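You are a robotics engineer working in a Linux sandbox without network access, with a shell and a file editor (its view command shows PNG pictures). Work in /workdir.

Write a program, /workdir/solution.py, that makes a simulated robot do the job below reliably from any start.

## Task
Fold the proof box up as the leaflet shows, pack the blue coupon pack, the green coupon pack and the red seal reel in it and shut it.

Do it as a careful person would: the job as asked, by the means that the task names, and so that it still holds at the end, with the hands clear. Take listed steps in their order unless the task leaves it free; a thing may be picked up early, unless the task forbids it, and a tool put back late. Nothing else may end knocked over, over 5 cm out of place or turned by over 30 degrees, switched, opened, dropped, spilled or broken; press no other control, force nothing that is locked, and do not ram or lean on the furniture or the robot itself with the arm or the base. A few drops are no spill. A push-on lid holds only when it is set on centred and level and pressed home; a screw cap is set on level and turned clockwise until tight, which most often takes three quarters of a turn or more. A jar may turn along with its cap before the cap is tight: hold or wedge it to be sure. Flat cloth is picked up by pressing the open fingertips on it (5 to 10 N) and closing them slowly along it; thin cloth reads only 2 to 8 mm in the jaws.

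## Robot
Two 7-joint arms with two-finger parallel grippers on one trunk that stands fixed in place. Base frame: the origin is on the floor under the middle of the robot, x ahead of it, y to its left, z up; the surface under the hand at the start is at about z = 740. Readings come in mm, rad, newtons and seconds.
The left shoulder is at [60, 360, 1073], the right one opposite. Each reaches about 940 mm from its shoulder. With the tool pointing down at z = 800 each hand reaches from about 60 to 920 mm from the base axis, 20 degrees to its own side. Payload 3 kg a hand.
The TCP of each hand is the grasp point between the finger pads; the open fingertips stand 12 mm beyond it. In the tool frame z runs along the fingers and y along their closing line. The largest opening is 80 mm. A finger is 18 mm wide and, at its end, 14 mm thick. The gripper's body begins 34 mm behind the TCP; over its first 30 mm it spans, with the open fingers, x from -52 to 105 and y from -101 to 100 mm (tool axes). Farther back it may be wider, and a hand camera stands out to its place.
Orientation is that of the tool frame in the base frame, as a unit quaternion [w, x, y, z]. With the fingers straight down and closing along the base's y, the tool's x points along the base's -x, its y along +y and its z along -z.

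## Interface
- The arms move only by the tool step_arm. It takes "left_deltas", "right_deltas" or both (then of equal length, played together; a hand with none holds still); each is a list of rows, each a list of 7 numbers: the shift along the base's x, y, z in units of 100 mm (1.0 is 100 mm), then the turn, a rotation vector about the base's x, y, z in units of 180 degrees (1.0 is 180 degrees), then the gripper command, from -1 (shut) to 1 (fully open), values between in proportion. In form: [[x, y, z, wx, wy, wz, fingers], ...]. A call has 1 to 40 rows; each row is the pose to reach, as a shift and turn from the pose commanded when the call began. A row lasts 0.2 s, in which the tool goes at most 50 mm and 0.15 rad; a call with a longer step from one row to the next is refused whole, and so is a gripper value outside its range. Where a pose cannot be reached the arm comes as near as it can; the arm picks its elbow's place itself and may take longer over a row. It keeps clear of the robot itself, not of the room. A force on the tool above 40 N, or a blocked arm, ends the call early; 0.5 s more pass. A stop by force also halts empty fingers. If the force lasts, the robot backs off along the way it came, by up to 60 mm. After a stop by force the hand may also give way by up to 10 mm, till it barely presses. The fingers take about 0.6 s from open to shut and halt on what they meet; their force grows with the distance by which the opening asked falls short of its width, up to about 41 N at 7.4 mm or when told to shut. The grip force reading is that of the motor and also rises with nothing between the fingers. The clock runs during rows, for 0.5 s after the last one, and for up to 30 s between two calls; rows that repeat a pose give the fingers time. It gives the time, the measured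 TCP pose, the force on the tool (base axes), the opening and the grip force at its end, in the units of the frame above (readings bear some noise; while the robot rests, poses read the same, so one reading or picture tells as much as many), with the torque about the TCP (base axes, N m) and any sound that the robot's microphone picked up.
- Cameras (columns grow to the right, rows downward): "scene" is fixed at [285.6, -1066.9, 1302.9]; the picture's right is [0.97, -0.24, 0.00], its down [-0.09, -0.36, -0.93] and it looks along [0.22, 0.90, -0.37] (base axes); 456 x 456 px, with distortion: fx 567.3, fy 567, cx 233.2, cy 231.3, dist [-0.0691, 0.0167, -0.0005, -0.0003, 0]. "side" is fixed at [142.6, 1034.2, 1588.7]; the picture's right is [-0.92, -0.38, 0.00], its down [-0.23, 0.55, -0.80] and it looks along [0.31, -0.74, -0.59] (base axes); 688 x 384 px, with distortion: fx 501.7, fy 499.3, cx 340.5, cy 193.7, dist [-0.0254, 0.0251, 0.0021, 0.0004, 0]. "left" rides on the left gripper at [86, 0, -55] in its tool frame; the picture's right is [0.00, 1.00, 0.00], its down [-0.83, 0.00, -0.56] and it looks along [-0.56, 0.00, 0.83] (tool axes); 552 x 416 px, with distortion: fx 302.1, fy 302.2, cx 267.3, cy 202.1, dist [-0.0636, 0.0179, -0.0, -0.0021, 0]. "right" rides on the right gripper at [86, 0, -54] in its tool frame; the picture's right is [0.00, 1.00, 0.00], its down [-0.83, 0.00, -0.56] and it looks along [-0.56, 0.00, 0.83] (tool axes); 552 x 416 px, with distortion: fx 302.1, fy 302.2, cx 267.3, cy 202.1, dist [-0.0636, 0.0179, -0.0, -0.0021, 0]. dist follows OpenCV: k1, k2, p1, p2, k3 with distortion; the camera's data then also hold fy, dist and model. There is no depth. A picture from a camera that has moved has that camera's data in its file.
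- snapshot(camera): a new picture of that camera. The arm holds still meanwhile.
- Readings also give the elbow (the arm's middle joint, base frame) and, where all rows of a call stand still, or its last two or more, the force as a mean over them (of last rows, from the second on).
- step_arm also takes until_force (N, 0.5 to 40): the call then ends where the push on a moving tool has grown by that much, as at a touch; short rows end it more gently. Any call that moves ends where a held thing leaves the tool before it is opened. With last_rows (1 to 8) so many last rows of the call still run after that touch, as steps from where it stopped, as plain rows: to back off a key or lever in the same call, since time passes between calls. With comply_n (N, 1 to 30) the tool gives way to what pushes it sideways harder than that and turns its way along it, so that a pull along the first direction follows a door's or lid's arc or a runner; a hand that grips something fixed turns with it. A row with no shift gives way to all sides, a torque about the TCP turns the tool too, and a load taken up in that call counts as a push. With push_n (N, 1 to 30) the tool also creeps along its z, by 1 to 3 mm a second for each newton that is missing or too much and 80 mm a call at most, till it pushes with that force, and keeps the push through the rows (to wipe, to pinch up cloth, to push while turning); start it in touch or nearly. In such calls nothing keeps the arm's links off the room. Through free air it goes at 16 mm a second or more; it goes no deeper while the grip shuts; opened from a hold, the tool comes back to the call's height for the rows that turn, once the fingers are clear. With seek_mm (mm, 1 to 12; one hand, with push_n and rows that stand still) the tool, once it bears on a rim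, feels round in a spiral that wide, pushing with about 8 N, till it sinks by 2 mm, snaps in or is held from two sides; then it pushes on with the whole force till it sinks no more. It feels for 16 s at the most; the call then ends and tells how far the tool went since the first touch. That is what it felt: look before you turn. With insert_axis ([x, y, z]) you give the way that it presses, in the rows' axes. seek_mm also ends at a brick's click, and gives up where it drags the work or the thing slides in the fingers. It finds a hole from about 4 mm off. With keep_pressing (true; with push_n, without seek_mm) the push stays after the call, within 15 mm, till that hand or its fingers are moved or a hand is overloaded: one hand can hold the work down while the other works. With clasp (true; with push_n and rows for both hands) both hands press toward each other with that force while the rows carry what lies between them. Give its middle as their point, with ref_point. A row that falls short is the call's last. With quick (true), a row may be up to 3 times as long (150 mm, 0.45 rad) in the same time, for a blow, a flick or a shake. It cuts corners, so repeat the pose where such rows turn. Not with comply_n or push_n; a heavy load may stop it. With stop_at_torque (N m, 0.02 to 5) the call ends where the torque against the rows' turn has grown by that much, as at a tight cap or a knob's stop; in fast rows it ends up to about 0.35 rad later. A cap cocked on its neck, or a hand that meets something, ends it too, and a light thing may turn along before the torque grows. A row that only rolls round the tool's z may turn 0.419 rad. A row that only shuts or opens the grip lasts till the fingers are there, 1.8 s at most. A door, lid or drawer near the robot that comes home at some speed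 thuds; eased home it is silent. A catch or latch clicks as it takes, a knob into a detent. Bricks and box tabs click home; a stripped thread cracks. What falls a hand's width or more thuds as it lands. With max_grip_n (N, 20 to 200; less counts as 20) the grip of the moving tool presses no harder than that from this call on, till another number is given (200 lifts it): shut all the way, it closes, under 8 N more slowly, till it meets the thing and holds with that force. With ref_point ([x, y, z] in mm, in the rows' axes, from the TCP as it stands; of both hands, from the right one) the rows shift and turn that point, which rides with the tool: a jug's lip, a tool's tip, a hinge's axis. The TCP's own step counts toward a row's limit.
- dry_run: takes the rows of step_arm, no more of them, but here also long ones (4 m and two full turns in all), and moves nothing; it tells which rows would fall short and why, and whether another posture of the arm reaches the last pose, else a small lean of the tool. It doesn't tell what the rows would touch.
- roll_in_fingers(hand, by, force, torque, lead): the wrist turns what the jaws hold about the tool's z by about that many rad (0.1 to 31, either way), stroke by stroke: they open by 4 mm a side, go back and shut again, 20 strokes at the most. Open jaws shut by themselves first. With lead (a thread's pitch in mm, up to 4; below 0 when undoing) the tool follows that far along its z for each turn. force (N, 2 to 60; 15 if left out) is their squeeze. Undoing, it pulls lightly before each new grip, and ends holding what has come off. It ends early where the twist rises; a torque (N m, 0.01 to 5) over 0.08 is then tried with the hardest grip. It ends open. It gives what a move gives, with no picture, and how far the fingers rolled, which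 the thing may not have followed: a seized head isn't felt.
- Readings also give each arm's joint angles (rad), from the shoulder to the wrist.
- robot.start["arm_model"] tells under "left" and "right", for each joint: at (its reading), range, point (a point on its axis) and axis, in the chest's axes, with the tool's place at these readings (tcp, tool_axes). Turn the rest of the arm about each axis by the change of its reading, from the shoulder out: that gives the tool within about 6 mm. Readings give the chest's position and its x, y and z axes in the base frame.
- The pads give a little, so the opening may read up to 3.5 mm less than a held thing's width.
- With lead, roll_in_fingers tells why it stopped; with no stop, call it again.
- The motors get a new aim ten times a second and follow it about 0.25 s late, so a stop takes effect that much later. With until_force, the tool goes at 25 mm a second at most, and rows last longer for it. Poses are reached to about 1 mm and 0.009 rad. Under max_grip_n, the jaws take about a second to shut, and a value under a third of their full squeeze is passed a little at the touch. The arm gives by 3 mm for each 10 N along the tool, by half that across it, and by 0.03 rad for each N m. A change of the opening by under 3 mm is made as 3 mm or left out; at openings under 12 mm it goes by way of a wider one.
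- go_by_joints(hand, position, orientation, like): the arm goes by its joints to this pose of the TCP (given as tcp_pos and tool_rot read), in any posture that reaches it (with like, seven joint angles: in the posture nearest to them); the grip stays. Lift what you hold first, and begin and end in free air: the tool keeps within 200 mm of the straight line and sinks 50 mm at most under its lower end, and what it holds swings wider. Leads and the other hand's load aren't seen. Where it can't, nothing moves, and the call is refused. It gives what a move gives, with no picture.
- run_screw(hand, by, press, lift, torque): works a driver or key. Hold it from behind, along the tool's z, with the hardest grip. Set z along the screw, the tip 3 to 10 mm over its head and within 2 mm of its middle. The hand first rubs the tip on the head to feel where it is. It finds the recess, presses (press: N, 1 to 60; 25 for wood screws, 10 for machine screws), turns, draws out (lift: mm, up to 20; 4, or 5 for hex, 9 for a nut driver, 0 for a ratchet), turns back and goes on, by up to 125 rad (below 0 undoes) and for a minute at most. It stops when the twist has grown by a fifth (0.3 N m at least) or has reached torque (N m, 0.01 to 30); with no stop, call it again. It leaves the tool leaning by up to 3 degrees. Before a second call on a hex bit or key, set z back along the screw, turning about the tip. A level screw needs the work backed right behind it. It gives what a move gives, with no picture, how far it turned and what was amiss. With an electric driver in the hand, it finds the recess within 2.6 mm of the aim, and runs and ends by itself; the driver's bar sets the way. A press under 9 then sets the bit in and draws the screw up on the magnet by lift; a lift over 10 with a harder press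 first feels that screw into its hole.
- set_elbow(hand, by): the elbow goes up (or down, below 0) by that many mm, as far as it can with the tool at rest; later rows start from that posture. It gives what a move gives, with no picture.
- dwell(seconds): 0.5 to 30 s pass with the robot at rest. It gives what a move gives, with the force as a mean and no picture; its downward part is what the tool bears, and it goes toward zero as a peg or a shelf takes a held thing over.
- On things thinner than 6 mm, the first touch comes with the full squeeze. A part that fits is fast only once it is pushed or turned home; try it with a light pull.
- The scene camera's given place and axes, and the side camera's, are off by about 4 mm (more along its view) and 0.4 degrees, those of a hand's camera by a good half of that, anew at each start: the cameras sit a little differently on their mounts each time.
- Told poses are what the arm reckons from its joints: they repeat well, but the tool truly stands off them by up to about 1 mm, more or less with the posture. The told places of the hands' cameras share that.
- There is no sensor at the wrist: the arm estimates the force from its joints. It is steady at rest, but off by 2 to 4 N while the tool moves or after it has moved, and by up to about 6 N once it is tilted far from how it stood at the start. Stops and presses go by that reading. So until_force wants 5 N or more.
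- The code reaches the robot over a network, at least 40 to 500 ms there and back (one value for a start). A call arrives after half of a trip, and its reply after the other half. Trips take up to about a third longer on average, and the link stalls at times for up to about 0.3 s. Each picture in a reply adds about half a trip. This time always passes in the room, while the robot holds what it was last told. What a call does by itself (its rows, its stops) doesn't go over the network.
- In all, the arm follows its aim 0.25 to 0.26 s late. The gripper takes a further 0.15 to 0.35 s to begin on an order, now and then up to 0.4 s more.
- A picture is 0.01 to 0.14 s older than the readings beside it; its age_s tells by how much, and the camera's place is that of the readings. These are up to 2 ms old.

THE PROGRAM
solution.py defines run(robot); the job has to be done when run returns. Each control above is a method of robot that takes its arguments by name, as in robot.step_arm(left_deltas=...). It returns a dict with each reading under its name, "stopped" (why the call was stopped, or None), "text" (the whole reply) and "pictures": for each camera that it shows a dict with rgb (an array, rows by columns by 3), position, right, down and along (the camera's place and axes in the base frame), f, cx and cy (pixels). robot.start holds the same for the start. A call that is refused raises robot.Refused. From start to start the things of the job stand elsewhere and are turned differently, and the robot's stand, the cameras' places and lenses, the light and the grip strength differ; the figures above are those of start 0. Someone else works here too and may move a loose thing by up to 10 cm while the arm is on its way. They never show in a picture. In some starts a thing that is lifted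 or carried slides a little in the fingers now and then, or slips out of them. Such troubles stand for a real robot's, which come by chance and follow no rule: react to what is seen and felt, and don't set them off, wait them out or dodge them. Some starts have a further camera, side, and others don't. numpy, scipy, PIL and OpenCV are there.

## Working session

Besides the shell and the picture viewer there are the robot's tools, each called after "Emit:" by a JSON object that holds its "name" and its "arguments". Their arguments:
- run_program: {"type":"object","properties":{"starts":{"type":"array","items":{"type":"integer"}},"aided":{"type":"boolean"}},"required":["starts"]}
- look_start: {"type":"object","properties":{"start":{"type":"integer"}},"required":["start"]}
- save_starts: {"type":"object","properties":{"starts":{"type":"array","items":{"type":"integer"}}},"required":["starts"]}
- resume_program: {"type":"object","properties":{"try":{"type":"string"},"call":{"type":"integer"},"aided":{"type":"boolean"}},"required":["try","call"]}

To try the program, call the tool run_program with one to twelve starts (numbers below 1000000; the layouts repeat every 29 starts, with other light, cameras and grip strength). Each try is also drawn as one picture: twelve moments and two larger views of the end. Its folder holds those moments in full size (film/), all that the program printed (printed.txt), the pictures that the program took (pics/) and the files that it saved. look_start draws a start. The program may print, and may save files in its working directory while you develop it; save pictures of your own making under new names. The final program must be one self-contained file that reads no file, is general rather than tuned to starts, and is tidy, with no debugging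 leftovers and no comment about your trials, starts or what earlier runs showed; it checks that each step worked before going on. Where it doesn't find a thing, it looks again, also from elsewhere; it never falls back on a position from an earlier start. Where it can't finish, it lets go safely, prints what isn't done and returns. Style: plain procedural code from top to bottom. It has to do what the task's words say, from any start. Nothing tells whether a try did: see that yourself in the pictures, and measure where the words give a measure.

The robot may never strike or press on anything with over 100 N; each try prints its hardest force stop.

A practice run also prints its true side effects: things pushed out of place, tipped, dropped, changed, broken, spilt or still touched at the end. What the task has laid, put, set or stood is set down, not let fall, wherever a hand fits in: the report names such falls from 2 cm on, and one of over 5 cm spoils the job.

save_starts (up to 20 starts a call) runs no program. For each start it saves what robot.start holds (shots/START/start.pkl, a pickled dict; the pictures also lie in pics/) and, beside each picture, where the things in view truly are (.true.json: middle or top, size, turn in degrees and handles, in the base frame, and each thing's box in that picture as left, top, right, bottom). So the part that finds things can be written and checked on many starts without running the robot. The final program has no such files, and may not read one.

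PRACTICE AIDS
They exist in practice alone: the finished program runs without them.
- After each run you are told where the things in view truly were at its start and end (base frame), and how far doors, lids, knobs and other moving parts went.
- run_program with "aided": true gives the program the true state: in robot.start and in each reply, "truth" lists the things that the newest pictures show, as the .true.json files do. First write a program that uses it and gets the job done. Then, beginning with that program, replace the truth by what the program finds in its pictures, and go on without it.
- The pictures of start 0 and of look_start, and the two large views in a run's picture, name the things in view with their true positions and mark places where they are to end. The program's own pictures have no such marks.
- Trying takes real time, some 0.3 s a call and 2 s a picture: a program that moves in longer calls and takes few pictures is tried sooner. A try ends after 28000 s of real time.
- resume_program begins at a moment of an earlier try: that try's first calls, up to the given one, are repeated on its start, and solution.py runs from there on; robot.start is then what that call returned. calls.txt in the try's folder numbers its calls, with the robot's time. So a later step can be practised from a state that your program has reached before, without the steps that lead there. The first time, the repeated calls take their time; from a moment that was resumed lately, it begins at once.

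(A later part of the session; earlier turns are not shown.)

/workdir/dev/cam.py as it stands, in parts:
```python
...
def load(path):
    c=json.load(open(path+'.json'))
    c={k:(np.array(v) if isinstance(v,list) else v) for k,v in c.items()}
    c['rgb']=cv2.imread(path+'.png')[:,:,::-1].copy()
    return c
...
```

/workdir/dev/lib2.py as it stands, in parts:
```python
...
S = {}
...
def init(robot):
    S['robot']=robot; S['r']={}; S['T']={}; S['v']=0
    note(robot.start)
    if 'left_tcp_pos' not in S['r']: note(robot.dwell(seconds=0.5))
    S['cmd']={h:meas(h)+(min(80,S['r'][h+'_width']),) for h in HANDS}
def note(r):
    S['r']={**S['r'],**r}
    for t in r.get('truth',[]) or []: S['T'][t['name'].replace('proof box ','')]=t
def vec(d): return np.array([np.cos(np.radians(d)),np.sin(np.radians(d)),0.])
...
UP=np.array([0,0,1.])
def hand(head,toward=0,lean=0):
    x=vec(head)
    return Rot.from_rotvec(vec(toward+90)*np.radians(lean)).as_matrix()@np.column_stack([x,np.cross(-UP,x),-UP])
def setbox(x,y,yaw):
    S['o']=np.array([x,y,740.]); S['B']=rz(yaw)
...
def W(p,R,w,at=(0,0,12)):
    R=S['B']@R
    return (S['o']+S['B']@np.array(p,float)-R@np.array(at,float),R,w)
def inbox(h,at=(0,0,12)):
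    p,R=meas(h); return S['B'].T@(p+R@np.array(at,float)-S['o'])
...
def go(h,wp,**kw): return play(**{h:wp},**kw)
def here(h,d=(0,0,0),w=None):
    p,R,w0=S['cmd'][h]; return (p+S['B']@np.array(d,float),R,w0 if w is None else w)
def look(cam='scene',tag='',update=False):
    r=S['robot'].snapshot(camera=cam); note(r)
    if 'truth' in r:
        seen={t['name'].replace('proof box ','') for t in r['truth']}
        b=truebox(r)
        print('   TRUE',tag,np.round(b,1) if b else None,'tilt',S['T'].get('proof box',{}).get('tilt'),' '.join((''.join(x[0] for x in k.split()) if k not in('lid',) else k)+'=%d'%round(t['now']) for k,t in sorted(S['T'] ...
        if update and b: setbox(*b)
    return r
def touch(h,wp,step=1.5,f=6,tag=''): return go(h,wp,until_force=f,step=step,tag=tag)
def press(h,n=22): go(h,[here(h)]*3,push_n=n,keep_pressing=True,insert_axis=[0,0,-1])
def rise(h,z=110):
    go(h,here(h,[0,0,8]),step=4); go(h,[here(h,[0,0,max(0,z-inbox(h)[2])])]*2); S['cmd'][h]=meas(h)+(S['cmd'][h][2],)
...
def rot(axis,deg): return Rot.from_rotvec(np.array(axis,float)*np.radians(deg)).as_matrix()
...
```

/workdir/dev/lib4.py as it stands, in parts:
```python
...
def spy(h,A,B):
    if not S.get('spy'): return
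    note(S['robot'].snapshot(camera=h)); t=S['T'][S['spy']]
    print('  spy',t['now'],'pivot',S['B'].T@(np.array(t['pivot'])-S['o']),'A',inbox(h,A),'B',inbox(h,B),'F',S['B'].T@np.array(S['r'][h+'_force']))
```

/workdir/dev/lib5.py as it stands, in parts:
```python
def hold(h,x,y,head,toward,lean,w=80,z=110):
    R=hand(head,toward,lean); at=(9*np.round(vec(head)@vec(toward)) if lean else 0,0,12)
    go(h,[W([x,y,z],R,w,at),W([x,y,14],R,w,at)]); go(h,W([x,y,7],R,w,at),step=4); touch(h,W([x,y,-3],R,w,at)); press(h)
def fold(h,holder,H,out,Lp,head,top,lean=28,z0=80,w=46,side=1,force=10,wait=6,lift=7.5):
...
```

View /workdir/dev/a.png

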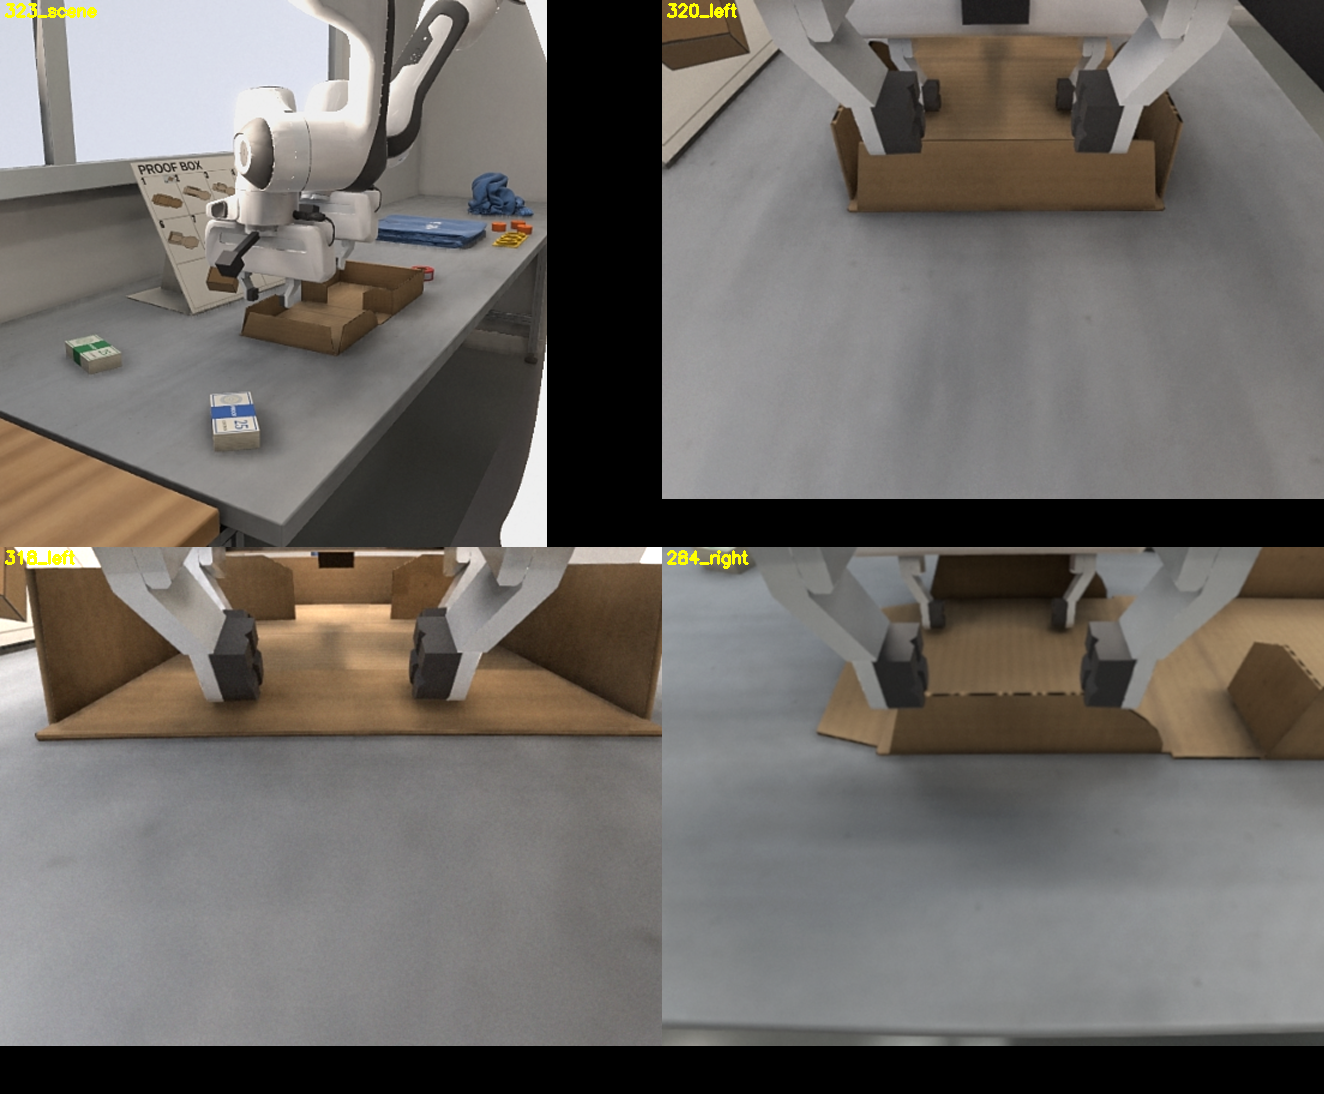

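```bash
cd /workdir; cat >> dev/lib5.py <<'EOF'
def crack2(h,holder,H,out,Lp,head,z0=80,w=46,side=1,force=10,lift=7.5):
    n=vec(out); t=vec(out+90)*side; H=np.array([*H,0.]); R0=hand(head,out,0.5); half=w/2+14
    fx=-9 if vec(head)@n>0 else 9; fy=half*np.sign(R0[:,1]@t); A=(fx,fy,12); B=(fx,-fy,12)
    skew=np.degrees(5/(2*half)); pre=force/1.8
    def P(r,z,yaw=skew,drop=0,at=A,l=0):
        R=rot(vec(out+90),l)@rot(n*side,np.degrees(np.arcsin(drop/(2*half))))@rot(UP*side,yaw)@R0
        return W(H+n*r+UP*z+t*(half if at is A else -half),R,w,at)
    go(h,[P(Lp+7,z0),P(Lp+7,12)]); go(h,P(Lp+7,4,drop=-1),step=4)
    touch(h,P(Lp+7,-5,drop=-1)); z=inbox(h,A)[2]+0.4
    go(h,P(Lp+6,z,drop=-1)); f0=np.array(S['r'][h+'_force'])
    def F(): return (S['r'][h+'_force']-f0)@S['B']@n
    press(holder)
    r=Lp-2; fs=[]
    for k in range(4):
        go(h,P(r,z,drop=-1),step=2); fs.append(F())
        if F()>force-1.5 or k==3: break
        r-=min(3.,(force-F())/1.8)
    e=r+pre-Lp
    def reach(dz): return e+np.sqrt((Lp-pre)**2-(0.85*dz)**2)
    for dz in (2,4.5,lift):
        go(h,P(reach(dz),z+dz,drop=dz-1.2),step=2); fs.append(F())
    spy(h,A,B); r=reach(lift); d=lift-1.2
    go(h,[P(r,z+lift,skew/2,d),P(r,z+lift,0,d)]); fs.append(F())
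    go(h,[P(r,z+1.2,-skew/2,d,B),P(r,z+1.2,-skew,d,B)]); fs.append(F()); spy(h,A,B)
    print('crack z %.1f e %.1f'%(z,e),np.round(fs))
    return (lambda u,zz,k,l:P(e*(1-k)+u,z+zz,-skew*(1-k),d*(1-k),B,l)),pre
def close(L,F):
    hold(F,0,-85,270,270,40,top=51)
    S['spy']='lid'
    P,pre=crack2(L,F,(0,86.5),90,212,90,force=7)
    def K(a):
        b=np.radians(min(90,a*(0.56-0.055*a/180))); c,s=np.cos(np.radians(a)),np.sin(np.radians(a))
        lean=np.interp(a,[2,17,30,60,110,150,180],[0,20,45,45,30,25,10]); ov=np.interp(a,[2,12,30,150,180],[5.5,6,18,18,14]); k=np.clip((a-10)/20,0,1)
        d=np.radians(max(a,90-lean)); rr=164-pre*(1-k)
        return P(48*np.cos(b)+rr*c+1.5*s-ov*np.cos(d),1+48*np.sin(b)+rr*s-1.5*c-ov*np.sin(d),k,lean)
    for a in (4,7,11): go(L,K(a),step=5)
    look(L,'11')
    go(L,[K(a) for a in (17,23,30)],step=12); look(L,'30')
    go(L,[K(a) for a in range(40,91,10)],step=25); look('scene','90')
    go(L,[K(a) for a in range(100,151,10)],step=25,tag='150'); look('scene','150'); look(F)
    go(F,here(F,[0,-3,6]),step=4); go(F,here(F,[0,-70,15])); look(F,'free')
    for a in (160,167,173,177,180):
        go(L,K(a),step=4,until_force=20,tag=str(a)); look(F,str(a))
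    touch(L,here(L,[0,0,-8]),f=20,tag='press'); look(F,'pressed'); look('scene')
    rise(L,130); look(F,'off'); look('scene')
EOF
python3 - <<'EOF'
s=open('/workdir/dev/lib5.py').read()
s=s.replace("def hold(h,x,y,head,toward,lean,w=80,z=110):","def hold(h,x,y,head,toward,lean,w=80,z=110,top=3):")
s=s.replace("go(h,[W([x,y,z],R,w,at),W([x,y,14],R,w,at)]); go(h,W([x,y,7],R,w,at),step=4); touch(h,W([x,y,-3],R,w,at)); press(h)","go(h,[W([x,y,z],R,w,at),W([x,y,top+11],R,w,at)]); go(h,W([x,y,top+4],R,w,at),step=4); touch(h,W([x,y,top-6],R,w,at)); press(h)")
open('/workdir/dev/lib5.py','w').write(s)
EOF
cat > dev/e5.py <<'EOF'
def run(robot):
    init(robot); setbox(512.6,-213.8,0.2); S['peek']=1
    L,F='left','right'
    close(L,F)
EOF
cat dev/lib2.py dev/lib4.py dev/lib5.py dev/e5.py > solution.py
```

```text
(no output)
```

Emit:
{"name": "resume_program", "arguments": {"try": "runs/044_start22", "call": 281, "aided": true}}

```text
start 22: the program ran to its end; ended at 488 s after 49 calls; force stops 0; side effects: proof box lid is still touched; picture: runs/045_start22/film.png
truly, at the start (base frame, mm): proof box middle [510.0, -61.0, 741.0], turned 1.0 degrees; blue coupon pack middle [430.0, 335.0, 750.0], turned 130.0 degrees; proof box inside top [510.0, -59.0, 743.0], turned 1.0 degrees; green coupon pack middle [722.0, 280.0, 750.0], turned 160.0 degrees; red seal reel middle [462.0, -420.0, 751.0], turned 150.0 degrees; leaflet middle [796.0, -174.0, 873.0], turned -97.0 degrees; proof box right front ear middle [627.0, -172.0, 741.0], turned to -0.0 degrees (shut 90.0, open 0.0); proof box inner wall middle [512.0, -226.0, 741.0], turned to 0.0 degrees (shut 90.0, open 0.0); proof box wall top middle [512.0, -199.0, 741.0], turned to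 -0.0 degrees (shut 90.0, open 0.0); proof box front wall middle [511.0, -172.0, 741.0], turned to -0.0 degrees (shut 90.0, open 0.0); proof box lid flap middle [506.0, 256.0, 741.0], turned to 0.0 degrees (shut 90.0, open 0.0); proof box lid middle [507.0, 155.0, 741.0], turned to 0.0 degrees (shut 90.0, open 0.0); proof box right side middle [626.0, -60.0, 741.0], turned to 0.0 degrees (shut 90.0, open 0.0); proof box left lid wing middle [402.0, 157.0, 741.0], turned to 0.0 degrees (shut 90.0, open 0.0); proof box left front ear middle [396.0, -175.0, 741.0], turned to -0.0 degrees (shut 90.0, open 0.0); proof box right lid wing middle [613.0, 160.0, 741.0], turned to 0.0 degrees (shut 90.0, open 0.0)
truly, at the end (base frame, mm): proof box middle [511.0, -245.0, 741.0], turned 1.0 degrees; blue coupon pack middle [430.0, 335.0, 750.0], turned 130.0 degrees; proof box inside top [511.0, -243.0, 743.0], turned 1.0 degrees; green coupon pack middle [722.0, 280.0, 750.0], turned 160.0 degrees; red seal reel middle [462.0, -420.0, 751.0], turned 150.0 degrees; proof box lid flap middle [511.0, -296.0, 860.0], turned to 101.6 degrees (shut 90.0, open 0.0); proof box wall top middle [512.0, -329.0, 790.0], turned to 89.4 degrees (shut 90.0, open 0.0); proof box front wall middle [512.0, -332.0, 766.0], turned to 89.4 degrees (shut 90.0, open 0.0); proof box lid middle [511.0, -221.0, 834.0], turned to 64.0 degrees (shut 90.0, open 0.0); proof box inner wall middle [512.0, -325.0, 766.0], turned to 89.7 degrees (shut 90.0, open 0.0); proof box right lid wing middle [598.0, -233.0, 820.0], turned to 89.5 degrees (shut 90.0, open 0.0); proof box left lid wing middle [424.0, -234.0, 820.0], turned to 89.1 degrees (shut 90.0, open 0.0); proof box right side middle [603.0,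 -244.0, 766.0], turned to 89.5 degrees (shut 90.0, open 0.0); proof box left side middle [419.0, -246.0, 766.0], turned to 89.5 degrees (shut 90.0, open 0.0); proof box back wall middle [510.0, -156.0, 765.0], turned to 82.7 degrees (shut 90.0, open 0.0); proof box right back ear middle [575.0, -161.0, 766.0], turned to 89.1 degrees (shut 90.0, open 0.0)
truly, parts that move: proof box right front ear turns from 90 (shut) to 0 (open) degrees: -0 at the start, -0 to -0 on the way, -0 at the end; proof box inner wall turns from 90 (shut) to 0 (open) degrees: 0 at the start, 0 to 90.5 on the way, 89.7 at the end; proof box wall top turns from 90 (shut) to 0 (open) degrees: -0 at the start, -0 to 90.1 on the way, 89.4 at the end; proof box front wall turns from 90 (shut) to 0 (open) degrees: -0 at the start, -0 to 90.5 on the way, 89.4 at the end; proof box lid flap turns from 90 (shut) to 0 (open) degrees: 0 at the start, 0 to 172 on the way, 101.6 at the end; proof box lid turns from 90 (shut) to 0 (open) degrees: 0 at the start, -0.1 to 92.2 on the way, 64 at the end; proof box right side turns from 90 (shut) to 0 (open) degrees: 0 at the start, 0 to 89.5 on the way, 89.5 at the end; proof box left lid wing turns from 90 (shut) to 0 (open) degrees: 0 at the start, 0 to 151.5 on the way, 89.1 at the end
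B [ 37.2 301.2   1.5] F [ 0.1  3.4 -1.9]
  spy 1.3 pivot [  0.9 133.8   2. ] A [-36.  301.1   7.5] B [ 37.6 296.5   1.1] F [-1.3  1.5 -0.8]
crack z 0.6 e 0.7 [5. 7. 8. 7. 5. 8. 3.]
   TRUE 11 [ 513.6 -215.4    0.3] tilt 0 fw=90 iw=90 lbe=88 lfe=90 llw=89 ls=90 lid=6 lf=103 rlw=90 rs=89 wt=89
   TRUE 30 [ 513.6 -215.6    0.3] tilt 2 bw=13 fw=90 iw=90 lfe=90 llw=89 ls=90 lid=14 lf=102 rlw=90 rs=89 wt=89
   TRUE 90 [ 514.2 -215.4    0.2] tilt 2 bw=63 fw=90 iw=90 lfe=90 llw=89 ls=90 lid=20 lf=102 rlw=90 rs=89 wt=89
[472] 150 l tip [  0.5 -20.1 118.9] err [0.5 0.3 0. ] rot 0.2 F [-0.8  1.5 -0.3] w 45.8 
   TRUE 150 [ 514.4 -215.4    0.3] tilt 1 bw=90 fw=90 iw=90 lfe=90 llw=89 ls=90 lid=57 lf=102 rlw=90 rs=89 wt=89
   TRUE  [ 514.4 -215.4    0.3] tilt 1 bw=90 fw=90 iw=90 lbe=90 llw=89 ls=90 lid=57 lf=102 rlw=90 rs=89 wt=89
   TRUE free [ 513.2 -220.6   -0.2] tilt 0 bw=90 fw=89 iw=90 llw=89 ls=90 lid=56 lf=102 rbe=90 rlw=90 rs=89 wt=90
[477] 160 l tip [  0.3 -36.1  97.9] err [0.3 0.  0.2] rot 0.3 F [1.2 1.5 2.4] w 45.8 
   TRUE 160 [ 511.6 -228.2   -0.5] tilt 0 bw=90 fw=89 iw=90 llw=89 ls=90 lid=66 lf=102 rbe=90 rlw=90 rs=89 wt=90
[479] 167 l tip [  0.5 -44.7  81.7] err [0.6 0.1 0.1] rot 0.3 F [ 1.1 -0.2  1.8] w 45.8 
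   TRUE 167 [ 511.6 -232.2   -0.2] tilt 0 bw=90 fw=89 iw=90 llw=89 ls=90 lid=74 lf=102 rbe=90 rlw=90 rs=89 wt=90
[480] 173 l tip [  0.5 -51.2  67.4] err [ 0.5 -0.6  0.3] rot 0.2 F [ 0.7 -1.2  1.4] w 45.8 
   TRUE 173 [ 511.6 -235.4   -0.3] tilt 0 bw=90 fw=89 iw=90 llw=89 ls=90 lid=82 lf=102 rbe=90 rlw=90 rs=89 wt=90
[482] 177 l tip [  0.6 -53.6  57.4] err [0.6 0.1 0.3] rot 0.3 F [-0.1 -0.6  1.1] w 45.8 
   TRUE 177 [ 511.6 -236.6   -0.3] tilt 0 bw=90 fw=89 iw=90 llw=89 ls=90 lid=87 lf=102 rbe=90 rlw=90 rs=89 wt=90
[483] 180 l tip [  1.4 -55.1  49.5] err [ 1.4 -0.4  0. ] rot 0.1 F [ 2.6 -0.5  1.3] w 45.8 
   TRUE 180 [ 512.4 -237.6   -0.3] tilt 0 bw=90 fw=89 iw=90 llw=89 ls=90 lid=91 lf=102 rbe=90 rlw=90 rs=89 wt=90
[485] press l tip [  0.9 -55.5  47.3] err [ 0.9 -0.8  5.8] rot 0.3 F [ 1.2 -0.2 10.1] w 45.8 
   TRUE pressed [ 512.2 -238.    -0.6] tilt 0 bw=90 fw=89 iw=90 llw=89 ls=90 lid=92 lf=102 rbe=90 rlw=90 rs=90 wt=90
   TRUE  [ 512.2 -238.    -0.6] tilt 0 bw=90 fw=89 iw=90 llw=89 ls=90 lid=92 lf=102 rbe=90 rlw=90 rs=90 wt=90
   TRUE off [ 510.8 -245.2    0.6] tilt 0 bw=83 fw=89 iw=90 llw=89 ls=90 lid=64 lf=102 rbe=89 rlw=90 rs=90 wt=89
   TRUE  [ 510.8 -245.2    0.6] tilt 0 bw=83 fw=89 iw=90 llw=89 ls=90 lid=64 lf=102 rbe=89 rlw=90 rs=90 wt=89
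```

```bash
cd /workdir; python3 dev/mont.py 45 3 1.0 -9 -7 -6 -5 -4 -3; python3 - <<'EOF'
import json,glob,pickle
d=pickle.load(open('/workdir/shots/22/start.pkl','rb'))
print(d.keys())
T={}
for f in glob.glob('/workdir/shots/22/pics/*.true.json'):
    j=json.load(open(f)); print([k for k in j])
    for t in j['things']: T[t['name']]=t
for k in ('proof box','proof box inside','proof box lid','proof box lid flap','proof box inner wall','proof box right lid wing','proof box back wall','blue coupon pack'): print(T.get(k))
print(list(T))
EOF
```

```text
runs/045_start22 (912, 1656, 3) 18
dict_keys(['stopped', 'text', 'time', 'left_tcp_pos', 'left_tool_rot', 'left_force', 'left_ft_torque', 'left_width', 'left_grip_force', 'left_joint angles', 'left_elbow', 'right_tcp_pos', 'right_tool_rot', 'right_force', 'right_ft_torque', 'right_width', 'right_grip_force', 'right_joint angles', 'right_elbow', 'chest position', 'chest axes', 'pictures', 'arm_model'])
['time_s', 'things']
['time_s', 'things']
['time_s', 'things']
['time_s', 'things']
{'name': 'proof box', 'centre': [510.0, -61.0, 741.0], 'size': [183.0, 173.0, 3.0], 'yaw': 1.0, 'tilt': 0, 'foot_top_z': [740.0, 743.0], 'box': [-26, 29, 132, 178]}
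{'name': 'proof box inside', 'top': [510.0, -59.0, 743.0], 'size': [156.0, 136.0], 'yaw': 1.0}
{'name': 'proof box lid', 'centre': [507.0, 155.0, 741.0], 'moves': 'turns', 'axis': [1.0, 0.01, 0.0], 'pivot': [508.0, 74.0, 741.0], 'now': 0.0, 'shut_open': [90.0, 0.0], 'box': [129, 29, 279, 172]}
{'name': 'proof box lid flap', 'centre': [506.0, 256.0, 741.0], 'handles': [[506.0, 269.0, 741.0]], 'moves': 'turns', 'axis': [1.0, 0.01, 0.0], 'pivot': [507.0, 237.0, 741.0], 'now': 0.0, 'shut_open': [90.0, 0.0], 'box': [278, 36, 314, 168]}
{'name': 'proof box inner wall', 'centre': [512.0, -226.0, 741.0], 'handles': [[512.0, -242.0, 741.0]], 'moves': 'turns', 'axis': [-1.0, -0.01, 0.0], 'pivot': [512.0, -202.0, 741.0], 'now': 0.0, 'shut_open': [90.0, 0.0], 'box': [-26, 169, -20, 177]}
{'name': 'proof box right lid wing', 'centre': [613.0, 160.0, 741.0], 'handles': [[626.0, 171.0, 741.0]], 'moves': 'turns', 'axis': [0.01, -1.0, 0.0], 'pivot': [594.0, 156.0, 741.0], 'now': 0.0, 'shut_open': [90.0, 0.0], 'box': [167, 170, 274, 196]}
None
{'name': 'blue coupon pack', 'centre': [430.0, 335.0, 750.0], 'size': [95.0, 48.0, 21.0], 'yaw': 130.0, 'tilt': 0, 'foot_top_z': [740.0, 761.0], 'box': [319, -11, 422, 91]}
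['proof box', 'blue coupon pack', 'proof box inside', 'green coupon pack', 'red seal reel', 'leaflet', 'proof box right front ear', 'proof box inner wall', 'proof box wall top', 'proof box front wall', 'proof box lid flap', 'proof box lid', 'proof box right side', 'proof box left lid wing', 'proof box left front ear', 'proof box right lid wing']
```

View /workdir/dev/a.png

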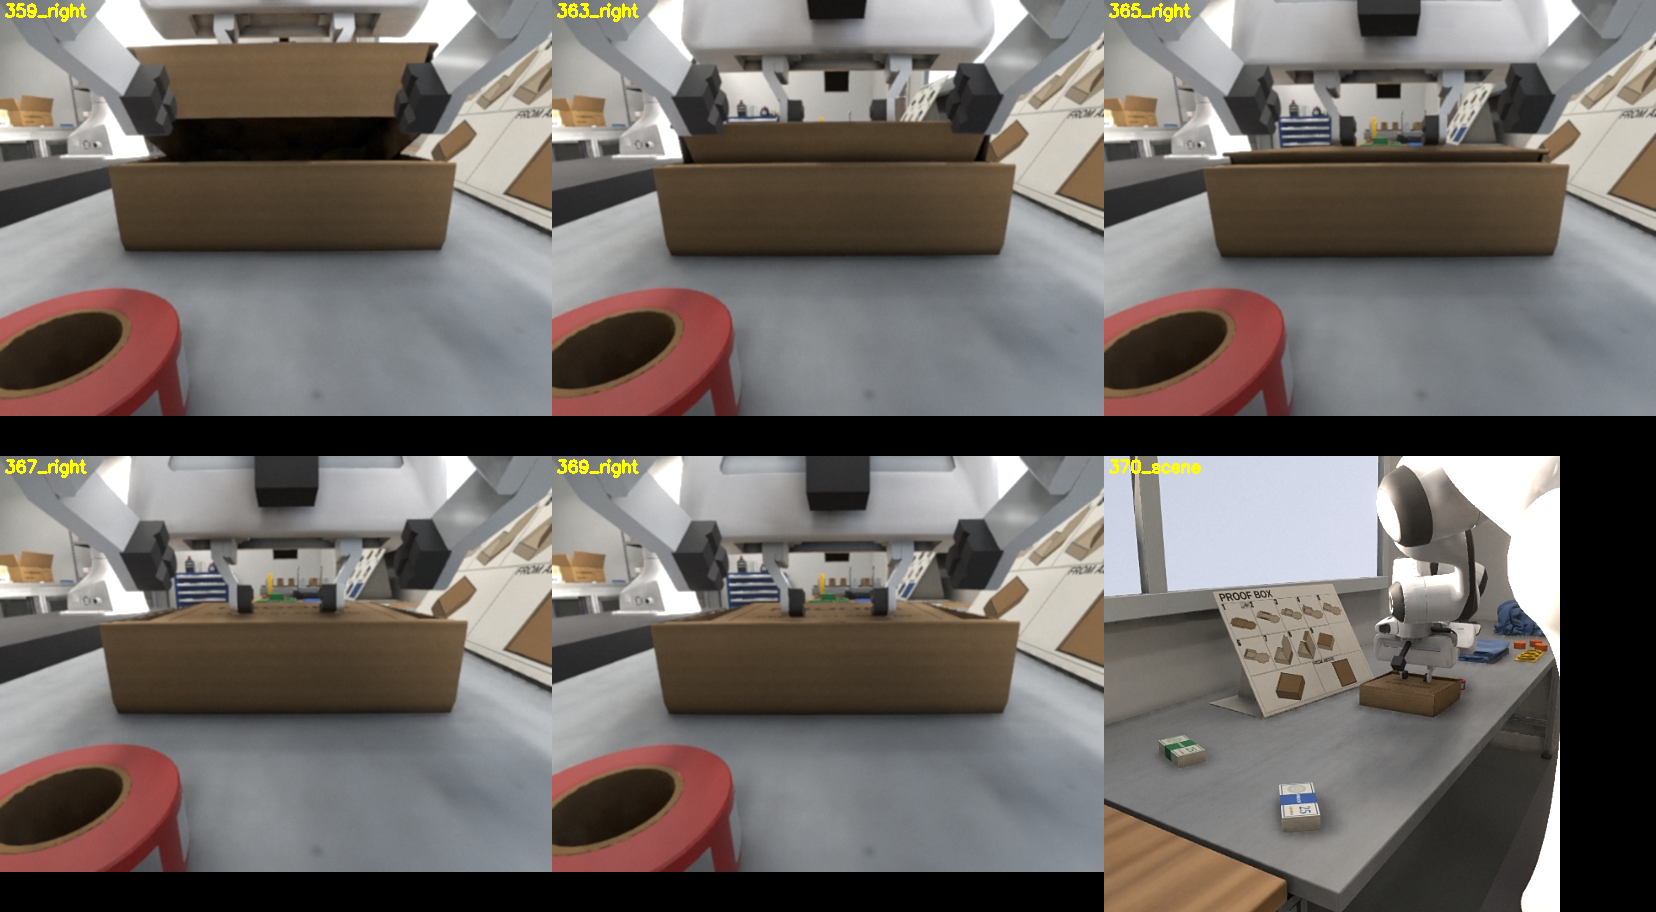

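```bash
cd /workdir; tail -16 runs/045_start22/calls.txt | cut -c1-150; cat > dev/e5.py <<'EOF'
def run(robot):
    init(robot); setbox(512.2,-238,-0.6); S['peek']=1
    L,F='left','right'
    R=hand(90,90,10)
    go(L,[here(L,[0,0,3])]); look(F,update=True)
    go(L,W([0,-45,53],R,46,(-9,0,12)),step=3,tag='slide'); look(F,update=True)
    go(L,W([0,-62,53],R,46,(-9,0,12)),step=3,tag='slide'); look(F,update=True)
    go(L,[here(L)]*25,push_n=28,insert_axis=[0,0,-1],tag='press'); look(F,'pressed')
    note(robot.dwell(seconds=30)); look(F,'pressed')
    for k in range(3): go(L,here(L,[0,0,10]),step=4,tag='up'); look(F)
EOF
cat dev/lib2.py dev/lib4.py dev/lib5.py dev/e5.py > solution.py
```

```text
315 476.9 s snapshot
316 478.6 s step_arm
317 478.7 s snapshot
318 480.1 s step_arm
319 480.2 s snapshot
320 481.5 s step_arm
321 481.6 s snapshot
322 482.6 s step_arm
323 482.8 s snapshot
324 484.6 s step_arm
325 484.8 s snapshot
326 484.9 s snapshot
327 486.2 s step_arm
328 487.6 s step_arm
329 487.7 s snapshot
330 487.8 s snapshot
```

Emit:
{"name": "resume_program", "arguments": {"try": "runs/045_start22", "call": 326, "aided": true}}

```text
start 22: the program ran to its end; ended at 530 s after 16 calls; force stops 0; side effects: proof box lid is still touched; picture: runs/046_start22/film.png
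truly, at the start (base frame, mm): proof box middle [510.0, -61.0, 741.0], turned 1.0 degrees; blue coupon pack middle [430.0, 335.0, 750.0], turned 130.0 degrees; proof box inside top [510.0, -59.0, 743.0], turned 1.0 degrees; green coupon pack middle [722.0, 280.0, 750.0], turned 160.0 degrees; red seal reel middle [462.0, -420.0, 751.0], turned 150.0 degrees; leaflet middle [796.0, -174.0, 873.0], turned -97.0 degrees; proof box right front ear middle [627.0, -172.0, 741.0], turned to -0.0 degrees (shut 90.0, open 0.0); proof box inner wall middle [512.0, -226.0, 741.0], turned to 0.0 degrees (shut 90.0, open 0.0); proof box wall top middle [512.0, -199.0, 741.0], turned to -0.0 degrees (shut 90.0, open 0.0); proof box front wall middle [511.0, -172.0, 741.0], turned to -0.0 degrees (shut 90.0, open 0.0); proof box lid flap middle [506.0, 256.0, 741.0], turned to 0.0 degrees (shut 90.0, open 0.0); proof box lid middle [507.0, 155.0, 741.0], turned to 0.0 degrees (shut 90.0, open 0.0); proof box right side middle [626.0, -60.0, 741.0], turned to 0.0 degrees (shut 90.0, open 0.0); proof box left lid wing middle [402.0, 157.0, 741.0], turned to 0.0 degrees (shut 90.0, open 0.0); proof box left front ear middle [396.0, -175.0, 741.0], turned to -0.0 degrees (shut 90.0, open 0.0); proof box right lid wing middle [613.0, 160.0, 741.0], turned to 0.0 degrees (shut 90.0, open 0.0)
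truly, at the end (base frame, mm): proof box middle [509.0, -262.0, 741.0], turned -2.0 degrees; blue coupon pack middle [430.0, 335.0, 750.0], turned 130.0 degrees; green coupon pack middle [722.0, 280.0, 750.0], turned 160.0 degrees; red seal reel middle [462.0, -420.0, 751.0], turned 150.0 degrees; proof box lid middle [509.0, -256.0, 795.0], turned to 87.4 degrees (shut 90.0, open 0.0); proof box wall top middle [506.0, -345.0, 790.0], turned to 89.4 degrees (shut 90.0, open 0.0); proof box lid flap middle [506.0, -334.0, 781.0], turned to 101.7 degrees (shut 90.0, open 0.0); proof box front wall middle [505.0, -348.0, 766.0], turned to 89.4 degrees (shut 90.0, open 0.0); proof box right lid wing middle [596.0, -263.0, 777.0], turned to 89.5 degrees (shut 90.0, open 0.0); proof box left lid wing middle [421.0, -257.0, 777.0], turned to 89.1 degrees (shut 90.0, open 0.0); proof box right side middle [600.0, -265.0, 766.0], turned to 89.5 degrees (shut 90.0, open 0.0); proof box left side middle [417.0, -258.0, 766.0], turned to 89.5 degrees (shut 90.0, open 0.0); proof box back wall middle [512.0, -175.0, 766.0], turned to 88.8 degrees (shut 90.0, open 0.0); proof box right back ear middle [576.0, -181.0, 766.0], turned to 89.5 degrees (shut 90.0, open 0.0); proof box left back ear middle [447.0, -176.0, 766.0], turned to 89.5 degrees (shut 90.0, open 0.0); leaflet middle [797.0, -174.0, 873.0], turned -97.0 degrees
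truly, parts that move: proof box right front ear turns from 90 (shut) to 0 (open) degrees: -0 at the start, -0 to -0 on the way, -0 at the end; proof box inner wall turns from 90 (shut) to 0 (open) degrees: 0 at the start, 0 to 90.4 on the way, 89.7 at the end; proof box wall top turns from 90 (shut) to 0 (open) degrees: -0 at the start, -0 to 89.5 on the way, 89.4 at the end; proof box front wall turns from 90 (shut) to 0 (open) degrees: -0 at the start, -0 to 90.5 on the way, 89.4 at the end; proof box lid flap turns from 90 (shut) to 0 (open) degrees: 0 at the start, 0 to 103.4 on the way, 101.7 at the end; proof box lid turns from 90 (shut) to 0 (open) degrees: 0 at the start, -0.1 to 92.4 on the way, 87.4 at the end; proof box right side turns from 90 (shut) to 0 (open) degrees: 0 at the start, 0 to 89.5 on the way, 89.5 at the end; proof box left lid wing turns from 90 (shut) to 0 (open) degrees: 0 at the start, 0 to 89.2 on the way, 89.1 at the end
   TRUE  [ 512.2 -238.    -0.6] tilt 0 bw=90 fw=89 iw=90 llw=89 ls=90 lid=92 lf=102 rbe=90 rlw=90 rs=90 wt=90
[487] slide l tip [  0.2 -34.6  47.5] err [ 0.3  1.6 -4. ] rot 0.2 F [2.6 1.6 4.2] w 45.9 
   TRUE  [ 510.6 -241.4   -1. ] tilt 0 bw=90 fw=89 iw=90 llw=89 ls=90 lid=92 lf=102 rbe=90 rlw=90 rs=90 wt=89
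[489] slide l tip [  0.1 -51.8  47.3] err [ 0.1  1.3 -4.2] rot 0.2 F [1.8 1.9 4.9] w 45.8 
   TRUE  [ 509.  -260.8   -1.9] tilt 0 bw=90 fw=89 iw=90 lbe=90 llw=89 ls=90 lid=92 lf=102 rbe=90 rlw=90 rs=90 wt=89
[495] press l tip [  2.8 -33.9  46.8] err [ 1.  -0.2 -4.7] rot 0.1 F [-0.9  4.9 26.4] w 45.8 
   TRUE pressed [ 510.  -262.    -1.9] tilt 0 bw=91 fw=89 iw=90 lbe=91 llw=89 ls=90 lid=92 lf=103 rbe=90 rlw=90 rs=90 wt=89
   TRUE pressed [ 510.8 -262.8   -1.9] tilt 0 bw=91 fw=89 iw=90 lbe=91 llw=89 ls=90 lid=92 lf=103 rbe=90 rlw=90 rs=90 wt=89
[527] up l tip [  3.1 -34.1  47.2] err [ 0.3 -0.2 -9.6] rot 0.0 F [ 4.6 -2.7 11.7] w 45.8 
   TRUE  [ 510.2 -262.6   -2.1] tilt 0 bw=90 fw=89 iw=90 lbe=90 llw=89 ls=90 lid=92 lf=103 rbe=90 rlw=90 rs=90 wt=89
[528] up l tip [  1.  -32.8  50.1] err [ -1.7   1.  -16.7] rot 0.3 F [ 1.6  1.  -0.3] w 45.8 
   TRUE  [ 508.2 -261.4   -2.1] tilt 0 bw=90 fw=89 iw=90 lbe=90 llw=89 ls=90 lid=92 lf=102 rbe=90 rlw=90 rs=90 wt=89
[530] up l tip [  1.6 -32.7  59.8] err [ -1.2   1.2 -17. ] rot 0.2 F [-0.   0.7 -0.7] w 45.8 
   TRUE  [ 508.6 -261.6   -2.3] tilt 0 bw=89 fw=89 iw=90 lbe=90 llw=89 ls=90 lid=87 lf=102 rbe=90 rlw=90 rs=90 wt=89
```

```bash
cd /workdir; grep -n "snapshot\|dwell" runs/044_start22/calls.txt | tail -22 | tr '\n' ';'; sed -n '274,281p' runs/044_start22/calls.txt; python3 - <<'EOF'
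s=open('/workdir/dev/lib5.py').read()
i=s.index('def close(')
s=s[:i]+'''def close(L,F):
    hold(F,0,-85,270,270,40,top=51)
    S['spy']=None
    P,pre=crack2(L,F,(0,86.5),90,212,90,force=7)
    def K(a):
        b=np.radians(np.interp(a,[0,30,90,140,180],[0,15,58,88,90])); c,s=np.cos(np.radians(a)),np.sin(np.radians(a))
        lean=np.interp(a,[2,17,30,60,110,150,180],[0,20,45,45,30,25,22]); ov=np.interp(a,[2,12,30,90,150,180],[5.5,6,18,18,60,60]); k=np.clip((a-10)/20,0,1)
        d=np.radians(max(a,90-lean)); rr=164-pre*(1-k)
        return P(48*np.cos(b)+rr*c+1.5*s-ov*np.cos(d),1+48*np.sin(b)+rr*s-1.5*c-ov*np.sin(d),k,lean)
    for a in (4,7,11): go(L,K(a),step=5)
    go(L,[K(a) for a in (17,23,30)],step=12)
    go(L,[K(a) for a in range(40,151,10)],step=25,tag='150'); look(F)
    for a in (158,163,168,173):
        go(L,K(a),step=4,until_force=20,tag=str(a)); look(F,str(a))
    go(F,here(F,[0,-4,6]),step=4); go(F,here(F,[0,-70,15])); look(F,'free')
    go(L,K(179),step=4,until_force=20,tag='179'); look(F,'179')
    touch(L,here(L,[0,0,-12]),f=25,tag='press'); look(F,'pressed')
    for k in range(3): go(L,here(L,[0,0,12]),step=4,tag='up'); look(F)
    note(S['robot'].dwell(seconds=20)); look(F,'off'); look('scene')
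'''
open('/workdir/dev/lib5.py','w').write(s)
EOF
cat > dev/e5.py <<'EOF'
def run(robot):
    init(robot); setbox(514.8,-213.8,0.1); S['peek']=1
    L,F='left','right'
    rise(L)
    go(L,W([0,380,130],hand(90),60)); go(F,W([-50,100,130],hand(270),80))
    hold(F,0,200,270,270,15)
    fold(L,F,(0,297.7),90,38.8,90,154,lean=22); look(L,update=True); rise(F)
    close(L,F)
EOF
cat dev/lib2.py dev/lib4.py dev/lib5.py dev/e5.py > solution.py
```

```text
205:205 344.5 s dwell;206:206 344.6 s snapshot;208:208 348.6 s snapshot;228:228 370.3 s snapshot;231:231 372.4 s snapshot;233:233 373.4 s snapshot;235:235 374.5 s snapshot;237:237 375.6 s snapshot;239:239 376.8 s snapshot;241:241 388.5 s dwell;242:242 388.6 s snapshot;244:244 392.7 s snapshot;262:262 416.9 s snapshot;265:265 419.0 s snapshot;267:267 419.9 s snapshot;269:269 421.1 s snapshot;271:271 422.2 s snapshot;273:273 423.4 s snapshot;275:275 433.8 s dwell;276:276 433.9 s snapshot;278:278 437.9 s snapshot;281:281 440.4 s snapshot;274 427.2 s step_arm
275 433.8 s dwell
276 433.9 s snapshot
277 437.8 s step_arm
278 437.9 s snapshot
279 439.0 s step_arm
280 440.4 s step_arm
281 440.4 s snapshot
```

Emit:
{"name": "resume_program", "arguments": {"try": "runs/044_start22", "call": 244, "aided": true}}

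```text
start 22: the program ran to its end; ended at 475 s after 60 calls; force stops 1, the hardest at 47 N; side effects: proof box roll is still touched; proof box lid is still touched; proof box flap is still touched; picture: runs/047_start22/film.png
truly, at the start (base frame, mm): proof box middle [510.0, -61.0, 741.0], turned 1.0 degrees; blue coupon pack middle [430.0, 335.0, 750.0], turned 130.0 degrees; proof box inside top [510.0, -59.0, 743.0], turned 1.0 degrees; green coupon pack middle [722.0, 280.0, 750.0], turned 160.0 degrees; red seal reel middle [462.0, -420.0, 751.0], turned 150.0 degrees; leaflet middle [796.0, -174.0, 873.0], turned -97.0 degrees; proof box right front ear middle [627.0, -172.0, 741.0], turned to -0.0 degrees (shut 90.0, open 0.0); proof box inner wall middle [512.0, -226.0, 741.0], turned to 0.0 degrees (shut 90.0, open 0.0); proof box wall top middle [512.0, -199.0, 741.0], turned to -0.0 degrees (shut 90.0, open 0.0); proof box front wall middle [511.0, -172.0, 741.0], turned to -0.0 degrees (shut 90.0, open 0.0); proof box lid flap middle [506.0, 256.0, 741.0], turned to 0.0 degrees (shut 90.0, open 0.0); proof box lid middle [507.0, 155.0, 741.0], turned to 0.0 degrees (shut 90.0, open 0.0); proof box right side middle [626.0, -60.0, 741.0], turned to 0.0 degrees (shut 90.0, open 0.0); proof box left lid wing middle [402.0, 157.0, 741.0], turned to 0.0 degrees (shut 90.0, open 0.0); proof box left front ear middle [396.0, -175.0, 741.0], turned to -0.0 degrees (shut 90.0, open 0.0); proof box right lid wing middle [613.0, 160.0, 741.0], turned to 0.0 degrees (shut 90.0, open 0.0)
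truly, at the end (base frame, mm): proof box middle [516.0, -218.0, 741.0], turned 0.0 degrees; blue coupon pack middle [430.0, 335.0, 750.0], turned 130.0 degrees; proof box inside top [516.0, -216.0, 743.0], turned 0.0 degrees; green coupon pack middle [722.0, 280.0, 750.0], turned 160.0 degrees; red seal reel middle [462.0, -420.0, 751.0], turned 150.0 degrees; proof box wall top middle [516.0, -301.0, 790.0], turned to 89.5 degrees (shut 90.0, open 0.0); proof box lid middle [516.0, -207.0, 820.0], turned to 67.1 degrees (shut 90.0, open 0.0); proof box lid flap middle [516.0, -291.0, 833.0], turned to 88.7 degrees (shut 90.0, open 0.0); proof box front wall middle [516.0, -305.0, 766.0], turned to 89.4 degrees (shut 90.0, open 0.0); proof box left lid wing middle [429.0, -217.0, 804.0], turned to 89.1 degrees (shut 90.0, open 0.0); proof box right lid wing middle [603.0, -218.0, 804.0], turned to 89.5 degrees (shut 90.0, open 0.0); proof box back wall middle [516.0, -132.0, 766.0], turned to 90.7 degrees (shut 90.0, open 0.0); proof box left side middle [424.0, -218.0, 766.0], turned to 89.4 degrees (shut 90.0, open 0.0); proof box right side middle [608.0, -218.0, 766.0], turned to 89.2 degrees (shut 90.0, open 0.0); proof box left back ear middle [452.0, -136.0, 766.0], turned to 94.0 degrees (shut 90.0, open 0.0); proof box right back ear middle [581.0, -137.0, 766.0], turned to 94.0 degrees (shut 90.0, open 0.0)
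truly, parts that move: proof box right front ear turns from 90 (shut) to 0 (open) degrees: -0 at the start, -0 to -0 on the way, -0 at the end; proof box inner wall turns from 90 (shut) to 0 (open) degrees: 0 at the start, 0 to 90.5 on the way, 89.6 at the end; proof box wall top turns from 90 (shut) to 0 (open) degrees: -0 at the start, -0 to 90.1 on the way, 89.5 at the end; proof box front wall turns from 90 (shut) to 0 (open) degrees: -0 at the start, -0 to 90.2 on the way, 89.4 at the end; proof box lid flap turns from 90 (shut) to 0 (open) degrees: 0 at the start, 0 to 151.6 on the way, 88.7 at the end; proof box lid turns from 90 (shut) to 0 (open) degrees: 0 at the start, -0.2 to 67.2 on the way, 67.1 at the end; proof box right side turns from 90 (shut) to 0 (open) degrees: 0 at the start, 0 to 89.2 on the way, 89.2 at the end; proof box left lid wing turns from 90 (shut) to 0 (open) degrees: 0 at the start, 0 to 151.5 on the way, 89.1 at the end
crack z 0.5 e 2.6 [9. 9. 8. 7. 7. 6. 7. 6. 8. 4.]
[427] push l tip [  0.8 280.6  13.5] err [ 0.8 -0.6  1. ] rot 0.1 F [1.6 2.1 3.1] w 45.8 
   TRUE held [ 512.8 -213.6    0.2] tilt 0 iw=90 lbe=88 llw=89 ls=90 lf=152 rbe=87 rlw=90 rs=89 wt=89
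   TRUE  [ 512.8 -213.6    0.2] tilt 0 iw=90 lbe=88 llw=89 ls=90 lf=89 rbe=87 rlw=90 rs=89 wt=89
crack z 0.5 e 0.9 [5. 6. 4. 5. 2. 2. 1.]
[469] 150 l tip [ 0.2  6.5 99.2] err [ 0.2 -0.   0.3] rot 0.5 F [ 0.7 -0.2  0.7] w 45.8 
   TRUE  [ 514.4 -215.2    0.2] tilt 0 bw=90 fw=89 iw=90 lbe=90 llw=89 ls=90 lid=58 lf=89 rlw=90 rs=89 wt=89
[471] 158 l tip [ 0.7  0.2 86.6] err [0.7 0.6 0.6] rot 0.7 F [0.8 2.1 1.1] w 45.9 
   TRUE 158 [ 514.4 -215.2    0.2] tilt 0 bw=90 fw=90 iw=90 lbe=90 llw=89 ls=90 lid=67 lf=89 rlw=90 rs=89 wt=89
[472] 163 l tip [ 1.  -0.6 85.7] err [0.9 3.  8.1] rot 0.4 F [-5.2 12.6 15.1] w 46.0 
   TRUE 163 [ 514.6 -215.4    0.3] tilt 0 bw=91 fw=89 iw=90 lbe=93 llw=89 ls=90 lid=67 lf=89 rlw=90 rs=89 wt=89
[473] 168 l tip [ 1.6 -2.  85.4] err [ 1.5  4.2 16.5] rot 0.4 F [-7.4 19.6 29.3] w 46.0 
   TRUE 168 [ 515.2 -216.2    0. ] tilt 0 bw=91 fw=89 iw=90 lbe=107 llw=89 ls=89 lid=67 lf=89 rlw=90 rs=89 wt=89
[474] 173 l tip [ 2.1 -2.5 85.8] err [ 2.1  5.6 25.7] rot 0.6 F [-0.5  1.9  4.8] w 45.8 stopped in row 2 (left hand): the force on the tool passed its limit at 47 N (the readings
   TRUE  [ 516.2 -218.     0. ] tilt 0 bw=91 fw=89 lbe=94 llw=89 ls=89 lid=67 lf=89 rbe=94 rlw=90 rs=89 wt=90
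```

```bash
cd /workdir; python3 dev/mont.py 47 3 1.0 -6:; tail -12 runs/047_start22/calls.txt
```

```text
runs/047_start22 (912, 1656, 3) 8
293 462.5 s step_arm
294 464.3 s step_arm
295 469.1 s step_arm
296 469.2 s snapshot
297 470.7 s step_arm
298 470.8 s snapshot
299 472.0 s step_arm
300 472.1 s snapshot
301 473.4 s step_arm
302 473.4 s snapshot
303 474.4 s step_arm
304 474.6 s snapshot
```

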